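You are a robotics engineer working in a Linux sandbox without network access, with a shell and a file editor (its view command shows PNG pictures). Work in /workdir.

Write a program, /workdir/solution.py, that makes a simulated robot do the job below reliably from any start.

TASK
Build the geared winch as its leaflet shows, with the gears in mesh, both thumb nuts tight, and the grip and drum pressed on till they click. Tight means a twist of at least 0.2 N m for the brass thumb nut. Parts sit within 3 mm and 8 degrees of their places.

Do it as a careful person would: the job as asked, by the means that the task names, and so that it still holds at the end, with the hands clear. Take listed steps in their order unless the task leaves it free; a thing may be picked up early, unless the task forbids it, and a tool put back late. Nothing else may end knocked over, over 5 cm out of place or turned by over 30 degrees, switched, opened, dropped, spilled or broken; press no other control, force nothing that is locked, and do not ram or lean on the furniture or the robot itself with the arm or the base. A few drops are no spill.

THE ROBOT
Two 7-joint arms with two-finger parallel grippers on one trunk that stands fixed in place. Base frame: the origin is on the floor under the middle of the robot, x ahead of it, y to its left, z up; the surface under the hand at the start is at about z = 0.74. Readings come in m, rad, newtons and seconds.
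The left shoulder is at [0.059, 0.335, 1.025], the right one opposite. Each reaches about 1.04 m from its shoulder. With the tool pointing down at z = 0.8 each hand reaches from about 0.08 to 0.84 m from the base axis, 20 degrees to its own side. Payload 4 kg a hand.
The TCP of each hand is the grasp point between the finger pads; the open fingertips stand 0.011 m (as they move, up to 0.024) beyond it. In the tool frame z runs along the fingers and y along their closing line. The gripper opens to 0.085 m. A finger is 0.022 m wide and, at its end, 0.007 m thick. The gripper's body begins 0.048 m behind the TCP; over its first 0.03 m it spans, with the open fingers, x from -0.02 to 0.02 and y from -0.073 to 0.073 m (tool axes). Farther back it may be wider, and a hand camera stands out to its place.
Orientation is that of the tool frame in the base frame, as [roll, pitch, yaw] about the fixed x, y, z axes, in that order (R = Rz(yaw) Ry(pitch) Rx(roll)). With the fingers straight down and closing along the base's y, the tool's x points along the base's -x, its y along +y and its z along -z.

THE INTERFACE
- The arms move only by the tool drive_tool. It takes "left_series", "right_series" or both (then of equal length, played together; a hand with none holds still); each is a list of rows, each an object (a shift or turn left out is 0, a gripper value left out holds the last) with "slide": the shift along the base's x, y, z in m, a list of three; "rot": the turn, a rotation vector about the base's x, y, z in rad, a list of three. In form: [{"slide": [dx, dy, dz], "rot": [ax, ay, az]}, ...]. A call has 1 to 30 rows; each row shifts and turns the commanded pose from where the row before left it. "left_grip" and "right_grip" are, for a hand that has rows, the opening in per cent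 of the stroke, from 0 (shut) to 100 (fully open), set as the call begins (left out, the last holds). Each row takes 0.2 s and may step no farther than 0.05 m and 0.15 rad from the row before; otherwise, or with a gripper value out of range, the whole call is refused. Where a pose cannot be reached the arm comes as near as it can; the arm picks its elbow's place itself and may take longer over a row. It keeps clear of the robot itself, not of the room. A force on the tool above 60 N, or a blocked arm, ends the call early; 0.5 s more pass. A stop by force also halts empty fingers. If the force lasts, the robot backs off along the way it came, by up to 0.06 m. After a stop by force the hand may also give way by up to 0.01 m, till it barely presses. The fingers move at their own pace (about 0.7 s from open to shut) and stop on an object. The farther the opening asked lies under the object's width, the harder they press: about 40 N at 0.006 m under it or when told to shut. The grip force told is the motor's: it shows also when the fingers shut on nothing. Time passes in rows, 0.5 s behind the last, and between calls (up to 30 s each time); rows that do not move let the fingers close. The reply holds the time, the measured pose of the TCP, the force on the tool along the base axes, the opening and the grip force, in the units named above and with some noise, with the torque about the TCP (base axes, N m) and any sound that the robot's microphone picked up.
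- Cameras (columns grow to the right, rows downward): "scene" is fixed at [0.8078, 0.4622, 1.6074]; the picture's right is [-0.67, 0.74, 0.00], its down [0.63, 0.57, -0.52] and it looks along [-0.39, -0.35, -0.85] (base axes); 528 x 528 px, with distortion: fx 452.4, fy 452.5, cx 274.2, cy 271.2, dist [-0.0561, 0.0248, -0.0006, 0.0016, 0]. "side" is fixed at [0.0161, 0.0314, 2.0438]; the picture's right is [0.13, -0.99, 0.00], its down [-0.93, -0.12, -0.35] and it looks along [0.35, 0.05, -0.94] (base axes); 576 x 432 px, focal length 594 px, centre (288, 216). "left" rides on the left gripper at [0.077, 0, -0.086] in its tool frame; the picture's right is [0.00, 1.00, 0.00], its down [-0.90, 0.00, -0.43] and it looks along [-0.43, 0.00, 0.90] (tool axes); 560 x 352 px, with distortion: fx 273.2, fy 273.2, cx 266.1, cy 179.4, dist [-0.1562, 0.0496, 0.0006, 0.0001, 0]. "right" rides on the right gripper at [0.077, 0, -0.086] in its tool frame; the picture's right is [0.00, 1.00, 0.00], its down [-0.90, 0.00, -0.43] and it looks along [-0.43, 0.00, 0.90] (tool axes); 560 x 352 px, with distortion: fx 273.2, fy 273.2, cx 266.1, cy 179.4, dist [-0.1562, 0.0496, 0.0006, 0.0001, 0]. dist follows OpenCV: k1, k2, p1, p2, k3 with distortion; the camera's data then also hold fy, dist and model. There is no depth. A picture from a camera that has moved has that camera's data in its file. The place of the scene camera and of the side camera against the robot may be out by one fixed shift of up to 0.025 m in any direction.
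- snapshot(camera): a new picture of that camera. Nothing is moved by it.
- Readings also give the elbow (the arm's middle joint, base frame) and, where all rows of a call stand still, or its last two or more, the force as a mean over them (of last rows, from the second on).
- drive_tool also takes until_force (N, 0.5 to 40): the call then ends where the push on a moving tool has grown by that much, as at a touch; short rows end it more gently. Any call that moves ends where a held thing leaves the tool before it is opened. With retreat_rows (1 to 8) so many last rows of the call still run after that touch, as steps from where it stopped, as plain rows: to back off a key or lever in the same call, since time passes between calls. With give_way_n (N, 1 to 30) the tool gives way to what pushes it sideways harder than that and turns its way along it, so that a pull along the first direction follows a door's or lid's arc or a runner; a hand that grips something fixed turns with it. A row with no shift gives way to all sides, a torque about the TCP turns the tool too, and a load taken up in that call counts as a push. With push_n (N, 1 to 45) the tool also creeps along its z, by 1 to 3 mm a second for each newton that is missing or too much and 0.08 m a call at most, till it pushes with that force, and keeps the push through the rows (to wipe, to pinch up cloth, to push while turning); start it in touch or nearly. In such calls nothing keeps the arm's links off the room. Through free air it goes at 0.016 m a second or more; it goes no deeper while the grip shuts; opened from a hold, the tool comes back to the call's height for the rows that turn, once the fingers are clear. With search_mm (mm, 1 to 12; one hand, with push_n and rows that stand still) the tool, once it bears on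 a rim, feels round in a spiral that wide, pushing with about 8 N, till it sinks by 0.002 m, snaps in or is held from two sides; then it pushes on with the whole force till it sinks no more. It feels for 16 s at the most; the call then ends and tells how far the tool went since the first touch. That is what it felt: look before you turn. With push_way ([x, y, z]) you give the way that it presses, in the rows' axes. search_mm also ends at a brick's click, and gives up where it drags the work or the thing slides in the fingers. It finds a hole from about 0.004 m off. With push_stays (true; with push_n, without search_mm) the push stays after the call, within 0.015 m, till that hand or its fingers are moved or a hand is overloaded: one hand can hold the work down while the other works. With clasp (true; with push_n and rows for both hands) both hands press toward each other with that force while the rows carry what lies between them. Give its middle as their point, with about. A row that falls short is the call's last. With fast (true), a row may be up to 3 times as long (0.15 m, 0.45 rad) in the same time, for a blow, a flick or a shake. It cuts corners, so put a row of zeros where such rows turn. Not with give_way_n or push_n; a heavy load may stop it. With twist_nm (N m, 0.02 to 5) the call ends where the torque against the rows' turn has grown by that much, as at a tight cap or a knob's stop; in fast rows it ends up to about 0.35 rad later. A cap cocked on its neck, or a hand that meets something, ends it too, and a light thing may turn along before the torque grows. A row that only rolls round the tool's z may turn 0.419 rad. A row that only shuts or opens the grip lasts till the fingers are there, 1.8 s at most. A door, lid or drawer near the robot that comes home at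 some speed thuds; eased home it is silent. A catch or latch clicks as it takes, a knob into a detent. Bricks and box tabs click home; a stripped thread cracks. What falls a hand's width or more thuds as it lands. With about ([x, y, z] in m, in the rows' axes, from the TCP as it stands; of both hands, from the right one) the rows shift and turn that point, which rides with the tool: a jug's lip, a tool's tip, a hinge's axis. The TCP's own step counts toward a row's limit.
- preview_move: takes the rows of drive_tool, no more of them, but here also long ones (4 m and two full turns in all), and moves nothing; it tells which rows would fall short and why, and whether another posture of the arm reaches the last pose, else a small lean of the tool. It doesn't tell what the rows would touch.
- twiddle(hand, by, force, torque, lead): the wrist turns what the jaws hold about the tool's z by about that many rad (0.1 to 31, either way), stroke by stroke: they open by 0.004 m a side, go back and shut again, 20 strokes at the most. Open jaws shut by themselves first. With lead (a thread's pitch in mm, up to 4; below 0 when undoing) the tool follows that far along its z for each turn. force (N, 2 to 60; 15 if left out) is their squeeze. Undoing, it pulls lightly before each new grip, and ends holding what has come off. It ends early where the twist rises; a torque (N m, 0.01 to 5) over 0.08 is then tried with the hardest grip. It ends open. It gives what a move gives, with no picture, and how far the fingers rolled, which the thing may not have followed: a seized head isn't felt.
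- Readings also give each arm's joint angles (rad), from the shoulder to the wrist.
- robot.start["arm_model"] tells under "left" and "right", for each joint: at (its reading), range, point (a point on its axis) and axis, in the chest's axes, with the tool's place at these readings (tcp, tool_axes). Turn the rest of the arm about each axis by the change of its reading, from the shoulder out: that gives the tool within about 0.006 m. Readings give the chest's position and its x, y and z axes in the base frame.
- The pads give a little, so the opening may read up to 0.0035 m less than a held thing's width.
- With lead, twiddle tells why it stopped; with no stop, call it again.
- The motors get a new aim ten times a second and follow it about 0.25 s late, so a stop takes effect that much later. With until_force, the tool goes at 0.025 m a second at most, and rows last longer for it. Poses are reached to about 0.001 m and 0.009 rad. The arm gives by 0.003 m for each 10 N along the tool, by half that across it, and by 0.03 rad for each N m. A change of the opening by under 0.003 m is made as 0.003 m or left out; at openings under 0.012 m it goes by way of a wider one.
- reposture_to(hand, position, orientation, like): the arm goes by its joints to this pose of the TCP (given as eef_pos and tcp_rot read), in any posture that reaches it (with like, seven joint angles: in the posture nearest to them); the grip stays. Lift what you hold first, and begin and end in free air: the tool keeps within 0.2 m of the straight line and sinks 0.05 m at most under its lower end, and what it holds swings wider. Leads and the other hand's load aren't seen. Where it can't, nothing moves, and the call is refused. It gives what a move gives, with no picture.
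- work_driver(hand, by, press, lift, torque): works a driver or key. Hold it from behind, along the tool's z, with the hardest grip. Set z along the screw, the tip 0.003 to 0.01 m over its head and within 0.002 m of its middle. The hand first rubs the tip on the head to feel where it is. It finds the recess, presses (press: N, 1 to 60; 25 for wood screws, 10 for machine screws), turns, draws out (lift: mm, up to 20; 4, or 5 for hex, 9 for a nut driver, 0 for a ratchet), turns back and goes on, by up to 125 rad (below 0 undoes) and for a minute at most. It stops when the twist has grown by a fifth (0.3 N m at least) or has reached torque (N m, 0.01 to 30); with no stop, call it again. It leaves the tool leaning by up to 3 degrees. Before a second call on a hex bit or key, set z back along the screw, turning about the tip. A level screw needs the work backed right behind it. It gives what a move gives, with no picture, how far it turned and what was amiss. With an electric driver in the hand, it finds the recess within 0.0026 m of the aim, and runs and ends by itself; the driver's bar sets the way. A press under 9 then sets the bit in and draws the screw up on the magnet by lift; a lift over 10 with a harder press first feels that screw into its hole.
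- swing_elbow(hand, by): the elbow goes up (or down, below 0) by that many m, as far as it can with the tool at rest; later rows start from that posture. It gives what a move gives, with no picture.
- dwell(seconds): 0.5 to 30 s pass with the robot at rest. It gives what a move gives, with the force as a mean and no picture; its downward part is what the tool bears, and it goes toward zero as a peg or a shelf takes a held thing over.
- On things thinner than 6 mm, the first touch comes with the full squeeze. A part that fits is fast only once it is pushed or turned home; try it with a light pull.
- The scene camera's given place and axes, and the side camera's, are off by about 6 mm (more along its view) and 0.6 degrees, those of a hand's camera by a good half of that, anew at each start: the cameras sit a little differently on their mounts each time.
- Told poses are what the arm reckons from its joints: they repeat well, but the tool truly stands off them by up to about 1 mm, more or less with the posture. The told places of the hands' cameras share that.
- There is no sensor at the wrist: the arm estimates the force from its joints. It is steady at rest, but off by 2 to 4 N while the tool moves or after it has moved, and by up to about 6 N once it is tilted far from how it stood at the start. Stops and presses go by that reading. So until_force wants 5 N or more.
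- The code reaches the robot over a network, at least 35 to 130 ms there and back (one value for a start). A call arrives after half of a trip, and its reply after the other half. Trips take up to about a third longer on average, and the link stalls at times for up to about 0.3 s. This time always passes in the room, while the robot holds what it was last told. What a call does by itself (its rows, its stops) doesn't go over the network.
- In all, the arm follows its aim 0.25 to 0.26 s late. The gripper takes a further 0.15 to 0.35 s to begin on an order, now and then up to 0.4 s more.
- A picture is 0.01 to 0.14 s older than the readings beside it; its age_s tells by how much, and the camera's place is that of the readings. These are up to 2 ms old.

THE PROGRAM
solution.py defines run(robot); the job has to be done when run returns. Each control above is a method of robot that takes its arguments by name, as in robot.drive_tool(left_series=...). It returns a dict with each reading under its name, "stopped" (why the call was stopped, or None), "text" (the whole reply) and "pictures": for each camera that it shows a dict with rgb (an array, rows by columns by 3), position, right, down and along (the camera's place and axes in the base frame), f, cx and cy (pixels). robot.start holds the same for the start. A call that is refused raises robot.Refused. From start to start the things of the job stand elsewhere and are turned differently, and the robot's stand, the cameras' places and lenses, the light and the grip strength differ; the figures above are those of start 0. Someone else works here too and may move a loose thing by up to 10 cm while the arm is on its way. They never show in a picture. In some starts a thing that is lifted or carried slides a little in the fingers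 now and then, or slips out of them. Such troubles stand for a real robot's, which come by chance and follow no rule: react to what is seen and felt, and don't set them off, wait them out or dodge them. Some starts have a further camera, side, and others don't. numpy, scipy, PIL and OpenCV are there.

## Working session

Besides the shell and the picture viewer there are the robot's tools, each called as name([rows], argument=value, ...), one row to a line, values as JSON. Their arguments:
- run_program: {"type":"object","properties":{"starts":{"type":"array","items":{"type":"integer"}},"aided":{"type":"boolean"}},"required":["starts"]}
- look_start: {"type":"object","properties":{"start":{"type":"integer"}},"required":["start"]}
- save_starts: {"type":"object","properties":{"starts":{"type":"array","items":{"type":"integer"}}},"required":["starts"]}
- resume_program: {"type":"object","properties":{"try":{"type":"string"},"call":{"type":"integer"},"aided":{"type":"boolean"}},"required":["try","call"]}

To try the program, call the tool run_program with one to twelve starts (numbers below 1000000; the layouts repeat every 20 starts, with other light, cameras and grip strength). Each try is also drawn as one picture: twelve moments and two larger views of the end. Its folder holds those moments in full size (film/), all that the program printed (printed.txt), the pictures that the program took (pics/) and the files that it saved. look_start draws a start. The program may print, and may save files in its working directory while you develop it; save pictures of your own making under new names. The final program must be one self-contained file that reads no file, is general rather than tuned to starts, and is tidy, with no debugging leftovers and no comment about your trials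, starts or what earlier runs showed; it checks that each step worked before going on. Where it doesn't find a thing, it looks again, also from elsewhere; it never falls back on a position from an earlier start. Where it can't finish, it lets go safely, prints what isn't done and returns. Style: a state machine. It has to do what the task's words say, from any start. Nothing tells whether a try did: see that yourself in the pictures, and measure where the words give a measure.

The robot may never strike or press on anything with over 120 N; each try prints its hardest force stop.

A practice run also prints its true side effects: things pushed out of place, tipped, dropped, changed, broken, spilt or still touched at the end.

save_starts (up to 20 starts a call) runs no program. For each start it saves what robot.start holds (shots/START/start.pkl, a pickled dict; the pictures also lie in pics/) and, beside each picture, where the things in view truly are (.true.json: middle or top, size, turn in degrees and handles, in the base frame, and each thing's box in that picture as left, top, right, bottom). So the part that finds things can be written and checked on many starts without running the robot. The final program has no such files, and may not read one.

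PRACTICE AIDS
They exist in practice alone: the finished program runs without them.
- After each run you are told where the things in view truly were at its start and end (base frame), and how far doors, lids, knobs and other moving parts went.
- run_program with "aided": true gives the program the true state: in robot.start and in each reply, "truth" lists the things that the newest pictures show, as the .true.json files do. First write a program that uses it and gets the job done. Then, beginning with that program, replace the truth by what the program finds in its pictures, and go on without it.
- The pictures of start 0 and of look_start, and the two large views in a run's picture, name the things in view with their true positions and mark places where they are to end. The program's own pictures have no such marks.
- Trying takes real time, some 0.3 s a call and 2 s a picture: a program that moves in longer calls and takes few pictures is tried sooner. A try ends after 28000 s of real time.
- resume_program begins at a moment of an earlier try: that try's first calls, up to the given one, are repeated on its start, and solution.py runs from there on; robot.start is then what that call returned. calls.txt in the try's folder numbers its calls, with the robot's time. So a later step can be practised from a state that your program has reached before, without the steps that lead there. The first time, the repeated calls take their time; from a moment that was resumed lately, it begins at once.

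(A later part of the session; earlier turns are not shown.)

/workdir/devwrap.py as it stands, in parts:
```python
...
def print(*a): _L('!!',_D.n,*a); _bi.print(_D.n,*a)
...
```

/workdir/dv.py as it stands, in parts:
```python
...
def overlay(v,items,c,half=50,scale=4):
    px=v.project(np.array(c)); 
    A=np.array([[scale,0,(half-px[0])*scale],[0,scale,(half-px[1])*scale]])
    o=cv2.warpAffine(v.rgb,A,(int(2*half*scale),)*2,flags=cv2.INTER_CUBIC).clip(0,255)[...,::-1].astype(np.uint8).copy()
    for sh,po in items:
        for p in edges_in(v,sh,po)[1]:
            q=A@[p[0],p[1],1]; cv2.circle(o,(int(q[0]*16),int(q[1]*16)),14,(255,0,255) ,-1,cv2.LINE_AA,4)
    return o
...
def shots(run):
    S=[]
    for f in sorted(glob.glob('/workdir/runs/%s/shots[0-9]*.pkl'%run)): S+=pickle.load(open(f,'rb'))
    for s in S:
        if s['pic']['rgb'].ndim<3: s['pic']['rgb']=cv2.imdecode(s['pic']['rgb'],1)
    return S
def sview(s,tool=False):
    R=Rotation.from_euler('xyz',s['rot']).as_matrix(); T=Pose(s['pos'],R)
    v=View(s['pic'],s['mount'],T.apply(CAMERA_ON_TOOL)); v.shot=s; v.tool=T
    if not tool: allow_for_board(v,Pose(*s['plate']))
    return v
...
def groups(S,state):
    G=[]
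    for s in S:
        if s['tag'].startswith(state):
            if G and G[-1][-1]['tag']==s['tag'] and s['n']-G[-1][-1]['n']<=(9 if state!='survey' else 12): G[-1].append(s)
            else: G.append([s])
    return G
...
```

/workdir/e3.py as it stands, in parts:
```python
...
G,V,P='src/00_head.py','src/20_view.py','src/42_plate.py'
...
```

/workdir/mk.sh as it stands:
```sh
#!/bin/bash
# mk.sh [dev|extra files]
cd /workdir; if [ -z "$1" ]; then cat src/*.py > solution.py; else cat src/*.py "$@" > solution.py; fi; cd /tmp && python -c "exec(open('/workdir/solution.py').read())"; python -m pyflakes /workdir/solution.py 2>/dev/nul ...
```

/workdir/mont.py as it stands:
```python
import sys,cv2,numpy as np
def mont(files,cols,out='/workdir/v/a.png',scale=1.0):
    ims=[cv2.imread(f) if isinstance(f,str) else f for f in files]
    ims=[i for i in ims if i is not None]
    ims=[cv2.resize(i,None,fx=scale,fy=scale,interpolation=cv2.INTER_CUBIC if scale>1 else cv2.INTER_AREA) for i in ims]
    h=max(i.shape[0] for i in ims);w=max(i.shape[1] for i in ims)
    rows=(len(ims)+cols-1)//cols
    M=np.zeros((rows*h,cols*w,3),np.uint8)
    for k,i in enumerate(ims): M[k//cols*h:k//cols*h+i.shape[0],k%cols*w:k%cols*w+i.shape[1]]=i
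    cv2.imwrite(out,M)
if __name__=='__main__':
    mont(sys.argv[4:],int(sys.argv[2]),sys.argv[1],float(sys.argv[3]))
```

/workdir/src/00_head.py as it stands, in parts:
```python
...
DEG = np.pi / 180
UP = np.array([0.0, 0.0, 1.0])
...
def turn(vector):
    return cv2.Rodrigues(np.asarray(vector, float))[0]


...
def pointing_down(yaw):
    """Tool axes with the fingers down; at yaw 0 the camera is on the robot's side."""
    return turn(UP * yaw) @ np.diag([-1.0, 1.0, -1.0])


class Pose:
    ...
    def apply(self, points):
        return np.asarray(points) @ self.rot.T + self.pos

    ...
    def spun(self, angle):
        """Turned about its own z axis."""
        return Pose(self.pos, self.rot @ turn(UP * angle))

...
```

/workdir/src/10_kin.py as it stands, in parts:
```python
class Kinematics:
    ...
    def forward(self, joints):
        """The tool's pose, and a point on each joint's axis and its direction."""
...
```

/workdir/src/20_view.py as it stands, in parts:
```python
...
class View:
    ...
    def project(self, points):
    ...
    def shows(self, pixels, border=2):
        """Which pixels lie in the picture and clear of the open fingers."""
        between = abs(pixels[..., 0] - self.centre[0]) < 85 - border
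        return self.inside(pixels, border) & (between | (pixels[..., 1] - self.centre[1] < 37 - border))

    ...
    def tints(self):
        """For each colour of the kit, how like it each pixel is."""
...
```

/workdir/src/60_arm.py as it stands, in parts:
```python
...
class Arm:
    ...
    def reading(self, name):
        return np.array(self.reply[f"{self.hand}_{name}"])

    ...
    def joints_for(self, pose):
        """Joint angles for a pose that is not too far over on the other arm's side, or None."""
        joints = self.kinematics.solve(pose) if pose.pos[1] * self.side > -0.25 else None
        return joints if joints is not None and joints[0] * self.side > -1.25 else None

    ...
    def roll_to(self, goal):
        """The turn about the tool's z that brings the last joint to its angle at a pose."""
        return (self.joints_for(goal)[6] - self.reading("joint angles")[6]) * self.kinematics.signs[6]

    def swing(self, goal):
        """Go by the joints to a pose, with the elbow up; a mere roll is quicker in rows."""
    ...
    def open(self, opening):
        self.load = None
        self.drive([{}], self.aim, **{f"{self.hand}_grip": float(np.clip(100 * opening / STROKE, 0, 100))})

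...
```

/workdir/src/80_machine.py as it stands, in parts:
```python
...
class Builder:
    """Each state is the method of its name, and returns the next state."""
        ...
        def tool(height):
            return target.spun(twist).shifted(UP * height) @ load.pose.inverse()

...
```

```bash
cd /workdir && ls runs/017_start82 runs/017_start82/pics | head -30; ls runs/017_start82/pics | wc -l; ls runs/017_start82/pics | tail -4; free -m; cat > exp7.py <<'EOF'

def run(robot):
    np.set_printoptions(precision=2,suppress=True,linewidth=200)
    B=Builder(robot)
    for a,pos,goalpos in ((B.arms[1],[.324,-.212,.95],[.445,-.042,.96]),(B.arms[0],[.53,.41,.95],[.547,-.08,.96])):
        for y0,y1,pitch in ((0,220,10),(220,0,10),(30,150,20),(150,30,20),(60,300,0),(300,60,0),(330,120,-20),(100,320,-20)):
            p=Pose(pos,pointing_down(y0*DEG*a.side)@turn([0,pitch*DEG,0])); g=Pose(goalpos,pointing_down(y1*DEG*a.side)@turn([0,pitch*DEG,0]))
            if a.joints_for(p) is None or a.joints_for(g) is None: print('skip',y0,y1); continue
            a.swing(p); j0=a.reading('joint angles'); r=a.roll_to(g); q=a.aim.spun(r); a.swing(q); j=a.reading('joint angles')
            z=lambda s,e:min(a.kinematics.forward(x)[0].pos[2] for x in np.linspace(s,e,30))
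            t=a.reply['time']; dz=z(j,a.joints_for(g))-z(a.joints_for(q),a.joints_for(g)); d=abs(j-a.joints_for(g)).max(); a.swing(g)
            print(a.hand[0],y0,y1,'roll %.1f'%r,'off',j-a.joints_for(q),'sag %.0f'%(dz*1e3),'maxdiff %.2f t %.1f'%(d,a.reply['time']-t))
        a.swing(a.home)
EOF
bash mk.sh exp7.py
```

```text
runs/017_start82:
calls.txt
film
film.png
log.txt
pics
printed.txt
solution.py

runs/017_start82/pics:
000_left.json
000_left.png
000_right.json
000_right.png
000_scene.json
000_scene.png
000_side.json
000_side.png
008_left.json
008_left.png
012_left.json
012_left.png
015_left.json
015_left.png
019_left.json
019_left.png
024_left.json
024_left.png
029_left.json
029_left.png
176
472_left.json
472_left.png
475_left.json
475_left.png
               total        used        free      shared  buff/cache   available
Mem:            3984         351        3324          13         540        3632
Swap:              0           0           0
```

run_program(starts=[83], aided=true)

```text
start 83: the program ran to its end; ended at 157 s after 38 calls; force stops 0; side effects: none; picture: runs/018_start83/film.png
truly, at the start (base frame, m): steel axle middle [0.31, 0.281, 0.768], turned -90.0 degrees; steel axle middle [0.31, 0.247, 0.768], turned -90.0 degrees; steel axle middle [0.31, 0.213, 0.768], turned -90.0 degrees; steel axle middle [0.31, 0.179, 0.768], turned -90.0 degrees; short spacer middle [0.233, 0.066, 0.744], turned -127.0 degrees; tall spacer middle [0.429, 0.168, 0.758], turned -159.0 degrees; red drive pinion middle [0.548, -0.317, 0.774], turned 161.0 degrees; green double gear middle [0.543, -0.253, 0.757], turned -105.0 degrees; blue double gear middle [0.408, -0.328, 0.757], turned -65.0 degrees; yellow output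 gear middle [0.463, -0.224, 0.765], turned 146.0 degrees; bridge pillar middle [0.535, 0.407, 0.754], turned 35.0 degrees; bridge pillar middle [0.52, 0.135, 0.763], turned 92.0 degrees; winch bridge middle [0.315, 0.015, 0.761], turned -90.0 degrees; brass thumb nut middle [0.282, 0.351, 0.755], turned 57.0 degrees; brass thumb nut middle [0.541, 0.074, 0.755], turned -112.0 degrees; red drive grip middle [0.248, -0.171, 0.757], turned -175.0 degrees
truly, at the end (base frame, m): steel axle middle [0.31, 0.281, 0.768], turned -90.0 degrees; steel axle middle [0.31, 0.247, 0.768], turned -90.0 degrees; steel axle middle [0.31, 0.213, 0.768], turned -90.0 degrees; steel axle middle [0.31, 0.179, 0.768], turned -90.0 degrees; short spacer middle [0.233, 0.066, 0.744], turned -127.0 degrees; tall spacer middle [0.429, 0.168, 0.758], turned -159.0 degrees; red drive pinion middle [0.548, -0.317, 0.774], turned 161.0 degrees; green double gear middle [0.543, -0.253, 0.757], turned -105.0 degrees; blue double gear middle [0.408, -0.328, 0.757], turned -65.0 degrees; yellow output gear middle [0.463, -0.224, 0.765], turned 146.0 degrees; bridge pillar middle [0.535, 0.407, 0.754], turned 35.0 degrees; bridge pillar middle [0.52, 0.135, 0.763], turned 92.0 degrees; winch bridge middle [0.315, 0.015, 0.761], turned -90.0 degrees; brass thumb nut middle [0.282, 0.351, 0.755], turned 57.0 degrees; brass thumb nut middle [0.541, 0.074, 0.755], turned -112.0 degrees; red drive grip middle [0.248, -0.171, 0.757], turned -175.0 degrees
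r 0 220 roll 4.3 off [ 1.04  0.62  1.79  0.03 -0.63  0.44  0.97] sag -44 maxdiff 1.79 t 5.2
r 220 0 roll -4.0 off [-1.12  0.67 -1.77 -0.03  0.66  0.5  -0.88] sag -35 maxdiff 1.77 t 5.1
r 30 150 roll 2.8 off [ 0.97  0.4   1.52  0.03 -0.44  0.37  0.7 ] sag -41 maxdiff 1.52 t 4.6
r 150 30 roll -2.0 off [ 1.25 -0.2   0.97  0.02  0.65  0.09 -0.73] sag -0 maxdiff 1.15 t 3.6
r 60 300 roll 4.4 off [ 1.16  0.69  1.93  0.03 -0.73  0.44  1.06] sag -51 maxdiff 1.93 t 5.6
r 300 60 roll -4.0 off [-1.09  0.66 -1.74 -0.03  0.76  0.36 -0.96] sag -45 maxdiff 1.74 t 5.1
r 330 120 roll -3.2 off [ 1.52 -0.38  1.04  0.03  0.92  0.25 -1.08] sag -0 maxdiff 1.29 t 4.0
skip 100 320
skip 0 220
l 220 0 roll 3.1 off [-0.71  0.3  -1.18 -0.02  0.72  0.28 -0.62] sag -26 maxdiff 1.47 t 4.4
l 30 150 roll -3.1 off [ 0.38  0.09  0.81  0.02 -0.44  0.12  0.36] sag -15 maxdiff 0.86 t 3.4
l 150 30 roll 0.9 off [-0.28  0.03 -0.37 -0.01  0.21 -0.04 -0.19] sag -0 maxdiff 1.37 t 4.2
l 60 300 roll -5.1 off [ 0.76  0.44  1.54  0.03 -0.92  0.42  0.8 ] sag -57 maxdiff 1.54 t 4.6
l 300 60 roll 3.3 off [-0.65  0.32 -1.22 -0.02  0.76  0.24 -0.64] sag -33 maxdiff 1.52 t 4.5
skip 330 120
skip 100 320
```

```bash
cd /workdir
dmesg 2>/dev/null | tail -3; for r in runs/01[2-7]_*; do grep -h -B2 -A2 "searc=" $r/log.txt 2>/dev/null | grep -v "^--" | awk -v r=$r '/in hand/{h=$0} /searc=/{s=$0; sub(/.*first touch: /,"",s); w=$0; sub(/.* w/,"w",w); sub(/ .*/,"",w); getline a; getline b; e=h; sub(/.*err/,"err",e); print substr(r,6), w, s, substr(e,1,36), "|", (a b ~ /does not go/ ? "FAIL" : "ok")}' ; done | grep -v "w33" | cut -c1-150; echo; grep -n "" runs/017_start78/log.txt | sed -n '/!! 816/,/!! 912/p' | cut -c1-200 | grep -v "plan \|identify"
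```

```text
012_start0 went [-0.0012, 0.0012, -0.0005]  | ok
012_start0 went [-0.0024, 0.0031, -0.011]  | ok
012_start1 went [-0.0001, -0.003, -0.0004]  | FAIL
012_start1 went [0.0002, 0.0041, -0.0059]  | FAIL
012_start10 went [-0.0004, -0.0008, -0.0001]  | FAIL
012_start11 went [-0.0009, -0.0017, -0.0004]  | FAIL
012_start12 went [-0.0003, 0.0006, -0.0105]  | ok
012_start12 went [-0.002, 0.0025, 0.0]  | FAIL
012_start15 went [-0.0002, -0.0001, -0.0001]  | ok
012_start15 went [0.0003, -0.0005, -0.0001]  | FAIL
012_start16 went [0.0001, 0.003, -0.0112]  | ok
012_start17 went [0.0, 0.0006, -0.0001]  | ok
012_start17 went [-0.0008, 0.0019, -0.0001]  | ok
012_start17 went [0.0005, 0.0033, -0.011]  | ok
012_start2 went [0.0003, 0.0002, -0.0101]  | ok
012_start2 went [-0.0015, -0.0009, -0.0004]  | FAIL
012_start4 went [-0.0019, -0.0007, -0.0111]  | ok
012_start4 went [0.0007, 0.0004, -0.0003]  | ok
012_start4 went [-0.001, 0.0009, -0.0108]  | ok
012_start4 went [-0.002, -0.0002, -0.011]  | ok
012_start4 went [0.0012, 0.0001, -0.0004]  | FAIL
012_start4 went [-0.0026, -0.0007, -0.0001]  | FAIL
012_start6 went [-0.0011, 0.0002, -0.0108]  | ok
012_start6 went [-0.0002, -0.0005, -0.0003]  | FAIL
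012_start6 went [-0.0019, 0.0012, 0.0]  | ok
012_start6 went [0.0002, 0.0002, -0.0105]  | ok
012_start6 went [-0.0002, 0.0001, -0.0102]  | FAIL
012_start6 went [-0.0013, 0.0013, 0.0]  | ok
012_start6 went [-0.0004, 0.0003, -0.0105]  | ok
012_start9 went [-0.001, 0.0011, -0.0109]  | ok
013_start40 went [0.0, 0.0001, -0.0105] err [ 0.1  0.2 -0.4] tilt 0 | ok
013_start44 went [-0.0016, 0.0007, 0.0001] err [-0.4 -1.6 -0.9] tilt 0 | ok
013_start44 went [-0.0021, -0.0007, -0.0043] err [ 0.3  0.3 -0. ] tilt 0 | ok
013_start44 went [-0.0033, 0.0039, -0.0026] err [-0.5  0.8 -1.5] tilt 15 | ok
013_start44 went [-0.0004, -0.0001, -0.0065] heard: snap err [-0.   0.   0.2] tilt 1 | ok
013_start49 went [0.0, 0.0005, -0.0005] err [ 0.1 -0.2  0.3] tilt 1 | ok
013_start49 went [0.0005, 0.0023, -0.0111] err [-0.8  0.4  0.4] tilt 0 | ok
013_start49 went [0.0006, 0.0028, -0.0114] err [ 0.2 -0.1  0.1] tilt 0 | ok
013_start49 went [0.0009, 0.0029, -0.0112] err [-0.8  0.7  0. ] tilt 0 | ok
013_start49 went [-0.0001, -0.0087, 0.0035] err [-0.8  0.7  0. ] tilt 0 | ok
013_start50 went [0.0004, -0.0014, -0.0003] err [-0.1  0.2  0.3] tilt 0 | ok
013_start50 went [0.0004, -0.0032, -0.0047]     in hand [ 544.2 -138.4  834.4] t | ok
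013_start51 went [0.0, 0.0001, -0.0052] err [ 0.4  0.  -0.4] tilt 0 | ok
013_start52 went [-0.0023, 0.002, 0.0] err [0.5 0.1 0.5] tilt 0 | ok
013_start52 went [-0.0016, 0.0008, -0.0111] err [ 0.1  0.6 -0.4] tilt 0 | ok
013_start52 went [-0.0004, -0.0001, -0.0106] err [ 0.1 -0.1 -0.4] tilt 1 | ok
013_start52 went [-0.0009, -0.0001, -0.0052]     in hand [ 594.6 -139.7  839.7] t | ok
013_start58 went [0.0007, 0.0001, -0.0101] err [-0.6  0.6  0.4] tilt 0 | ok
013_start58 went [-0.0009, -0.0009, -0.0002] err [-0.8 -0.9 -0.5] tilt 0 | ok
016_start60 went [0.0001, 0.0002, -0.0104] err [0.  0.2 0.5] tilt 0 | ok
016_start60 went [-0.0003, 0.0002, -0.0103] err [ 0.5  0.5 -0.2] tilt 180 | ok
016_start62 went [-0.0003, -0.0002, -0.0012] err [-0.2  0.3 -1.3] tilt 1 | ok
016_start64 went [-0.0016, -0.0003, -0.011] err [-0.3  0.8 -0.5] tilt 0 | ok
016_start64 went [-0.0003, 0.0006, -0.0106] err [ 0.5 -0.4 -0. ] tilt 179 | ok
016_start65 went [0.0017, 0.0001, -0.0119] err [ 0.8 -1.  -0.1] tilt 3 | ok
016_start65 went [0.0002, 0.0005, -0.0102] err [-0.3  0.8 -0.4] tilt 0 | ok
016_start68 went [0.0023, -0.0002, -0.0013] err [ 0.3  0.4 -0.7] tilt 2 | ok
016_start68 went [-0.0022, -0.0013, 0.0001] err [ 0.  -0.2  0.2] tilt 0 | ok
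016_start68 went [-0.0009, 0.0005, -0.0101] err [-0.2  0.1 -0. ] tilt 0 | ok
016_start70 went [-0.0012, 0.0022, 0.0001] err [-0.3  0.3 -0.1] tilt 0 | ok
017_start72 went [-0.001, 0.0021, -0.0124] err [0.2 0.7 0.7] tilt 171 | ok
017_start72 went [-0.002, 0.0021, 0.0] err [0.3 0.7 0.2] tilt 0 | ok
017_start72 went [-0.0001, -0.0003, -0.0104] err [ 0.1  0.4 -0.4] tilt 0 | ok
017_start73 went [-0.0002, 0.0009, -0.0101] err [-0.3  0.4  0. ] tilt 0 | ok
017_start73 went [-0.0005, -0.0001, -0.0103] err [-0.5 -0.2  0.4] tilt 0 | ok
017_start74 went [-0.0003, -0.0018, -0.0053] err [-1.1  0.5 -0.5] tilt 0 | ok
017_start75 went [0.0004, -0.0001, -0.0101] err [0.3 0.3 0. ] tilt 0 | ok
017_start76 went [-0.0006, 0.0015, -0.0122] err [ 0.6  0.1 -1. ] tilt 3 | ok
017_start76 went [0.0, 0.0004, -0.0105] err [0.4 0.6 0.5] tilt 0 | ok
017_start78 went [-0.0029, 0.0031, -0.0067] err [ 0.  -0.2  0.1] tilt 0 | ok
017_start78 went [0.0005, 0.0002, -0.0001]     in hand [544.1  10.1 835.6] tilt | FAIL
017_start78 went [0.0007, 0.0, -0.0004]     in hand [544.9  10.4 838.7] tilt | FAIL
017_start78 went [0.0006, -0.0003, -0.0004]     in hand [545.    9.9 838.4] tilt | FAIL
017_start78 went [0.001, -0.0002, -0.0003]     in hand [545.4   9.9 839.1] tilt | FAIL
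017_start78 went [0.0005, 0.0002, -0.0003]     in hand [544.6  10.1 838.8] tilt | FAIL
017_start78 went [0.0006, 0.0, -0.0002]     in hand [544.7  10.1 838.5] tilt | FAIL
017_start78 went [0.0006, -0.0002, -0.0003]     in hand [545.4  10.1 839.2] tilt | FAIL
017_start78 went [0.0008, 0.0001, -0.0001]     in hand [545.4  10.2 838.8] tilt | FAIL
017_start78 went [0.0001, -0.0001, -0.0001]     in hand [544.8   9.9 838.5] tilt | FAIL
017_start80 went [-0.0009, -0.0013, -0.0051] err [-0.1 -0.2 -0.2] tilt 0 | ok
017_start81 went [0.0006, -0.0007, 0.0] err [ 0.2  0.4 -0.3] tilt 0 | ok
017_start81 went [-0.0009, 0.0004, -0.0102] err [-0.3  0.3 -0.4] tilt 0 | ok
017_start81 went [-0.0001, 0.0001, -0.0105] err [ 0.   0.5 -0.3] tilt 0 | ok
017_start81 went [-0.0107, -0.0034, -0.0004] err [ 0.1  0.7 -0.5] tilt 0 | ok
017_start81 went [0.0009, -0.004, -0.0046] err [-0.5 -0.3  4.7] tilt 1 | FAIL
017_start81 went [0.0002, -0.0049, -0.0049] err [-0.7  0.6  0.1] tilt 1 | ok
017_start81 went [-0.0078, -0.0004, -0.0047] err [-0.   2.5  4.5] tilt 1 | FAIL
017_start81 went [0.0054, 0.004, -0.0025] err [-0.5  0.5 -0.4] tilt 0 | FAIL
017_start81 went [-0.0056, 0.0127, -0.0101] err [0.4 0.6 0.5] tilt 1 | ok
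017_start82 went [-0.0001, -0.0004, -0.0002] err [0.8 0.4 0. ] tilt 0 | ok
017_start83 went [0.0002, -0.0009, -0.0001] err [ 0.9 -0.3  0.2] tilt 0 | ok
017_start83 went [-0.0019, 0.0001, -0.0052] err [0.8 0.  0.1] tilt 0 | ok
017_start83 went [0.0003, -0.0001, 0.0]     in hand [445.  -38.7 839.4] tilt | FAIL
017_start83 went [0.0007, -0.0001, 0.0001]     in hand [444.7 -39.2 839.2] tilt | FAIL
017_start83 went [0.0006, 0.0002, 0.0]     in hand [445.2 -39.1 838.8] tilt | FAIL
017_start83 went [0.001, 0.0, 0.0]     in hand [444.7 -39.1 839.2] tilt | FAIL
017_start83 went [0.0004, -0.0001, 0.0]     in hand [444.9 -39.2 839.4] tilt | FAIL
017_start83 went [0.0004, 0.0, 0.0]     in hand [445.3 -39.2 839.2] tilt | FAIL
017_start83 went [0.0006, -0.0001, 0.0001]     in hand [445.  -39.4 839.4] tilt | FAIL
017_start83 went [0.0005, -0.0001, 0.0001]     in hand [444.6 -39.4 839.1] tilt | FAIL
017_start83 went [0.0005, 0.0001, 0.0001]     in hand [444.7 -39.4 838.9] tilt | FAIL
017_start83 went [0.0003, -0.0004, 0.0]     in hand [444.8 -39.1 838.8] tilt | FAIL

221:!! 816 CARRY: the drum has left the fingers
222:816 RECOVER 16 drum t2082 real5156
223:818 SURVEY 16 drum t2085 real5158
224:    find_leaflet 0.3s [704.9  90.7 740. ] -4
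225:    likeliest 0.0s 1 of 1; 0.98 [632.  -2. 760.] ; 0.39 [541. 161. 825.] ; 0.31 [546. -25. 774.] 
226:848 LOCATE 16 drum t2139 real5210
229:    pinpoint 1.3s drum 0.73 [631.   -1.8 760. ] tilt 0 hd 0.0 
232:   860 drive l t2170 [631.3  -1.9 774. ] F [-0.7  0.2 -1.2] w34.0 left_=0 
233:   861 drive l t2173 [630.8  -1.8 820.2] F [-1.4 -0.2 -2.4] w0.0 until=18 stopped in row 11 (left hand): the held thing left the tool
234:!! 861 PICK: the drum has left the fingers
235:861 RECOVER 16 drum t2173 real5255
236:863 LOCATE 16 drum t2176 real5258
237:    pinpoint 1.3s drum 0.80 [631.9  -3.8 760. ] tilt 0 hd 0.0 
240:   875 drive l t2201 [632.   -3.6 773.4] F [-0.5  0.4 -1.1] w33.3 left_=0 
241:    in hand [544.1  10.1 835.6] tilt 0 hd 45.0 
242:   882 drive l t2215 [544.8  10.  837.2] F [-1.6 -0.1 -0.5] w33.3 until=8 stopped in row 6 (left hand): FELT
243:   883 drive l t2232 [546.2   9.6 836.9] F [-2.2  0.6  6.4] w33.3 push_=10 searc=4  the left tool went since the first touch: [0.0005, 0.0002, -0.0001]
244:   884 drive l t2234 [546.4   9.3 837. ] F [-0.2  0.7 -2.2] w33.3 until=8 stopped in row 4 (left hand): FELT
245:!! 884 LOWER: the drum does not go down
246:884 RECOVER 16 drum t2234 real5471
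247:885 PUT_BY 16 drum t2236 real5477
248:891 LOCATE 16 drum t2251 real5506
249:    pinpoint 1.3s drum 0.87 [ 455.3 -115.6  760. ] tilt 0 hd 0.0 
252:   904 drive r t2284 [ 455.4 -115.6  774.9] F [-1.1  0.6 -0.2] w33.3 right=0 
253:    in hand [544.9  10.4 838.7] tilt 0 hd 0.2 
254:   910 drive r t2295 [545.   10.3 838.9] F [ 1.7 -0.7  1. ] w33.3 until=8 stopped in row 5 (right hand): FELT
255:   911 drive r t2313 [546.   10.8 838.3] F [-1.4  1.2  8.2] w33.3 push_=10 searc=4  the right tool went since the first touch: [0.0007, 0.0, -0.0004]
256:   912 drive r t2314 [545.9  11.3 838.5] F [0.6 0.4 0.5] w33.3 until=8 stopped in row 5 (right hand): FELT
257:!! 912 LOWER: the drum does not go down
```

```bash
cd /workdir && grep -n "" runs/017_start73/log.txt | sed -n '/FORCED DROP/,/!! 436/p' | cut -c1-330 | grep -v "plan \|identify\|leaflet" | head -30
```

```text
45:FORCED DROP 0.8809833188891115 [576.6 -24.9 844.4]
46:!! 218 CARRY: the short spacer has left the fingers
47:218 RECOVER 4 short spacer t383 real434
48:    find_on_peg 0.1s 0.13 d [-0.8  0.8 28.3] [593.9 -52.7 796. ] tilt 0 hd -0.0 err [ 11.9 -17.7  29. ] tilt 0
49:!! 229 INSPECT: the short spacer is not on its seat
50:229 RECOVER 4 short spacer t397 real446
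51:230 SURVEY 4 short spacer t398 real446
53:    likeliest 0.0s 12 of 12; 0.58 [410. 279. 757.] err [-171.6  313.7  -10.3] tilt 0; 0.48 [412. 249. 758.] err [-170.   283.7   -9.1] tilt 0; 0.40 [411. 316. 757.] err [-170.8  351.3  -10.3] tilt 0; 0.34 [551.  59. 757.] err [-31.3  94.1 -10.3] tilt 0; 0.31 [570. -35. 771.] err [-12.1   0.1   3.7] tilt 0; 0.30 [559. -12. 771
54:260 LOCATE 4 short spacer t447 real498
55:    pinpoint 0.6s short spacer 0.52 [407.5 253.  757.8] tilt 69 hd 2.2 err [-174.5  288.    -9.2] tilt 0
56:    pinpoint 0.6s tall spacer 0.41 [404.8 252.4 756.7] tilt 90 hd 3.1 err [-79.2   0.4  -1.3] tilt 0
58:    pinpoint 1.2s short spacer 0.32 [406.6 257.6 756.7] tilt 90 hd 2.9 err [-175.4  292.6  -10.3] tilt 0
59:    pinpoint 1.2s tall spacer 0.29 [406.5 251.  756.7] tilt 90 hd -0.3 err [-77.5  -1.   -1.3] tilt 0
61:!! 277 LOCATE: the short spacer is not where it was
62:277 RECOVER 4 short spacer t498 real548
63:278 SURVEY 4 short spacer t501 real550
65:    likeliest 0.0s 12 of 12; 0.62 [483. 249. 757.] err [-98.8 284.1 -10.3] tilt 0; 0.44 [410. 276. 754.] err [-171.6  310.9  -13.5] tilt 0; 0.38 [410. 306. 757.] err [-172.4  340.9  -10.3] tilt 0; 0.32 [ 560. -140.  771.] err [ -21.7 -104.7    3.7] tilt 0; 0.29 [411. 248. 758.] err [-170.8  282.9   -9.1] tilt 0; 0.28 [ 624. -
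66:307 LOCATE 4 short spacer t546 real602
68:    pinpoint 0.5s short spacer 0.56 [406.6 290.1 756.7] tilt 90 hd 3.3 err [-175.4  325.1  -10.3] tilt 0
69:    pinpoint 0.5s tall spacer 0.46 [407.8 275.3 756.7] tilt 90 hd 2.7 err [-76.2  23.3  -1.3] tilt 0
71:    pinpoint 1.0s short spacer 0.46 [408.7 297.9 756.7] tilt 90 hd 0.2 err [-173.3  332.9  -10.3] tilt 0
72:    pinpoint 1.0s tall spacer 0.44 [408.9 300.3 756.7] tilt 90 hd 3.9 err [-75.1  48.3  -1.3] tilt 0
75:   330 drive l t610 [408.5 311.9 775.4] F [1.  1.9 1.2] w0.0 left_=0 
76:!! 332 PICK: the fingers did not get the short spacer
77:332 RECOVER 4 short spacer t614 real654
78:333 SURVEY 4 short spacer t614 real655
80:    likeliest 0.0s 12 of 12; 0.59 [481. 252. 757.] err [-101.2  286.9  -10.3] tilt 0; 0.59 [413. 276. 758.] err [-169.2  311.3   -9.1] tilt 0; 0.45 [411. 319. 757.] err [-170.8  354.5  -10.3] tilt 0; 0.43 [551.  65. 757.] err [-31.3 100.5 -10.3] tilt 0; 0.42 [551.  59. 757.] err [-31.3  94.1 -10.3] tilt 0; 0.36 [630. -13. 772
81:363 LOCATE 4 short spacer t663 real707
83:    pinpoint 0.6s short spacer 0.54 [406.2 290.3 756.7] tilt 90 hd -0.9 err [-175.8  325.3  -10.3] tilt 0
84:    pinpoint 0.5s tall spacer 0.47 [407.  275.2 756.7] tilt 90 hd -2.7 err [-77.   23.2  -1.3] tilt 0
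```

```bash
cd /workdir && cat > /tmp/a.py <<'EOF'
exec(open('/workdir/dv.py').read())
S=shots('017_start78'); G=[g for g in groups(S,'locate') if 'drum' in g[0]['tag']]
ims=[]
for g in G[:3]:
    for s in g[:2]:
        v=sview(s); ims.append(overlay(v,[],v.tool.apply(UP*.09),50,2.4))
S=shots('017_start73'); G=groups(S,'survey'); c=np.array([.582,-.035,.7675])
for g in G[1:3]:
    for s in g:
        v=sview(s)
        if v.shows(v.project(c)):
            ims.append(overlay(v,[],c,30,4)); w=sview(s); w.rgb=np.dstack([v.tints['white']*255]*3); ims.append(overlay(w,[],c,30,4))
mont(ims[:24],6)
EOF
python /tmp/a.py
```

```text
(no output)
```

View /workdir/v/a.png

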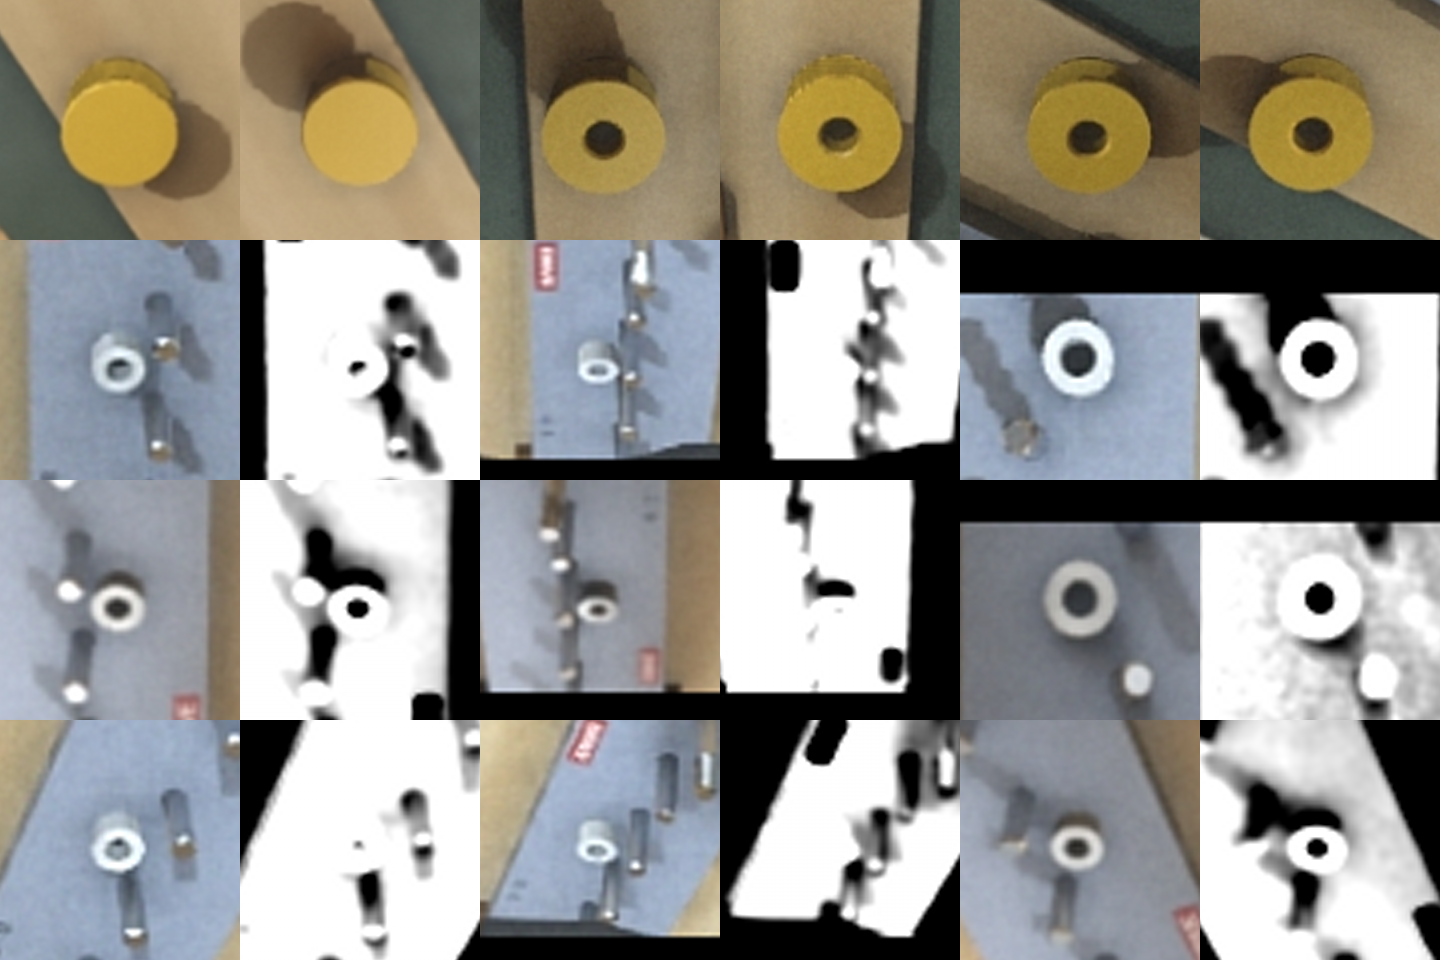

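```bash
cd /workdir && ls && wc -l src/*.py && cat mk.sh
```

```text
ax.pkl
cal.pkl
devcfg.py
devlay.py
devlib.py
devmodel.py
devwrap.py
dv.py
e1.py
e2.py
e3.py
ed.py
exp1.py
exp2.py
exp3.py
exp4.py
exp5.py
exp6.py
exp7.py
exp_data.py
exp_lib.py
mk.sh
mm.sh
mock.py
mont.py
mount4.pkl
pics
runs
sh.py
shots
solution.py
src
src_bak1
src_bak2
src_bak3
start0
t_a.py
t_ax.py
t_ax2.py
t_ax3.py
t_ax4.py
t_b.py
t_c.py
t_cal.py
t_cal2.py
t_close.py
t_col.py
t_dims.py
t_fall.py
t_flip.py
t_h.py
t_leaf.py
t_n.py
t_neg.py
t_plan.py
t_plate.py
t_reg.py
t_riv.py
t_s.py
t_sur.py
t_tint.py
t_z.py
truth.pkl
v
  136 src/00_head.py
   44 src/10_kin.py
  130 src/20_view.py
  175 src/30_solid.py
  136 src/40_kit.py
   75 src/42_plate.py
  215 src/44_find.py
   10 src/46_check.py
   99 src/50_hand.py
  117 src/60_arm.py
  202 src/70_room.py
  447 src/80_machine.py
 1786 total
#!/bin/bash
# mk.sh [dev|extra files]
cd /workdir; if [ -z "$1" ]; then cat src/*.py > solution.py; else cat src/*.py "$@" > solution.py; fi; cd /tmp && python -c "exec(open('/workdir/solution.py').read())"; python -m pyflakes /workdir/solution.py 2>/dev/null | head
```

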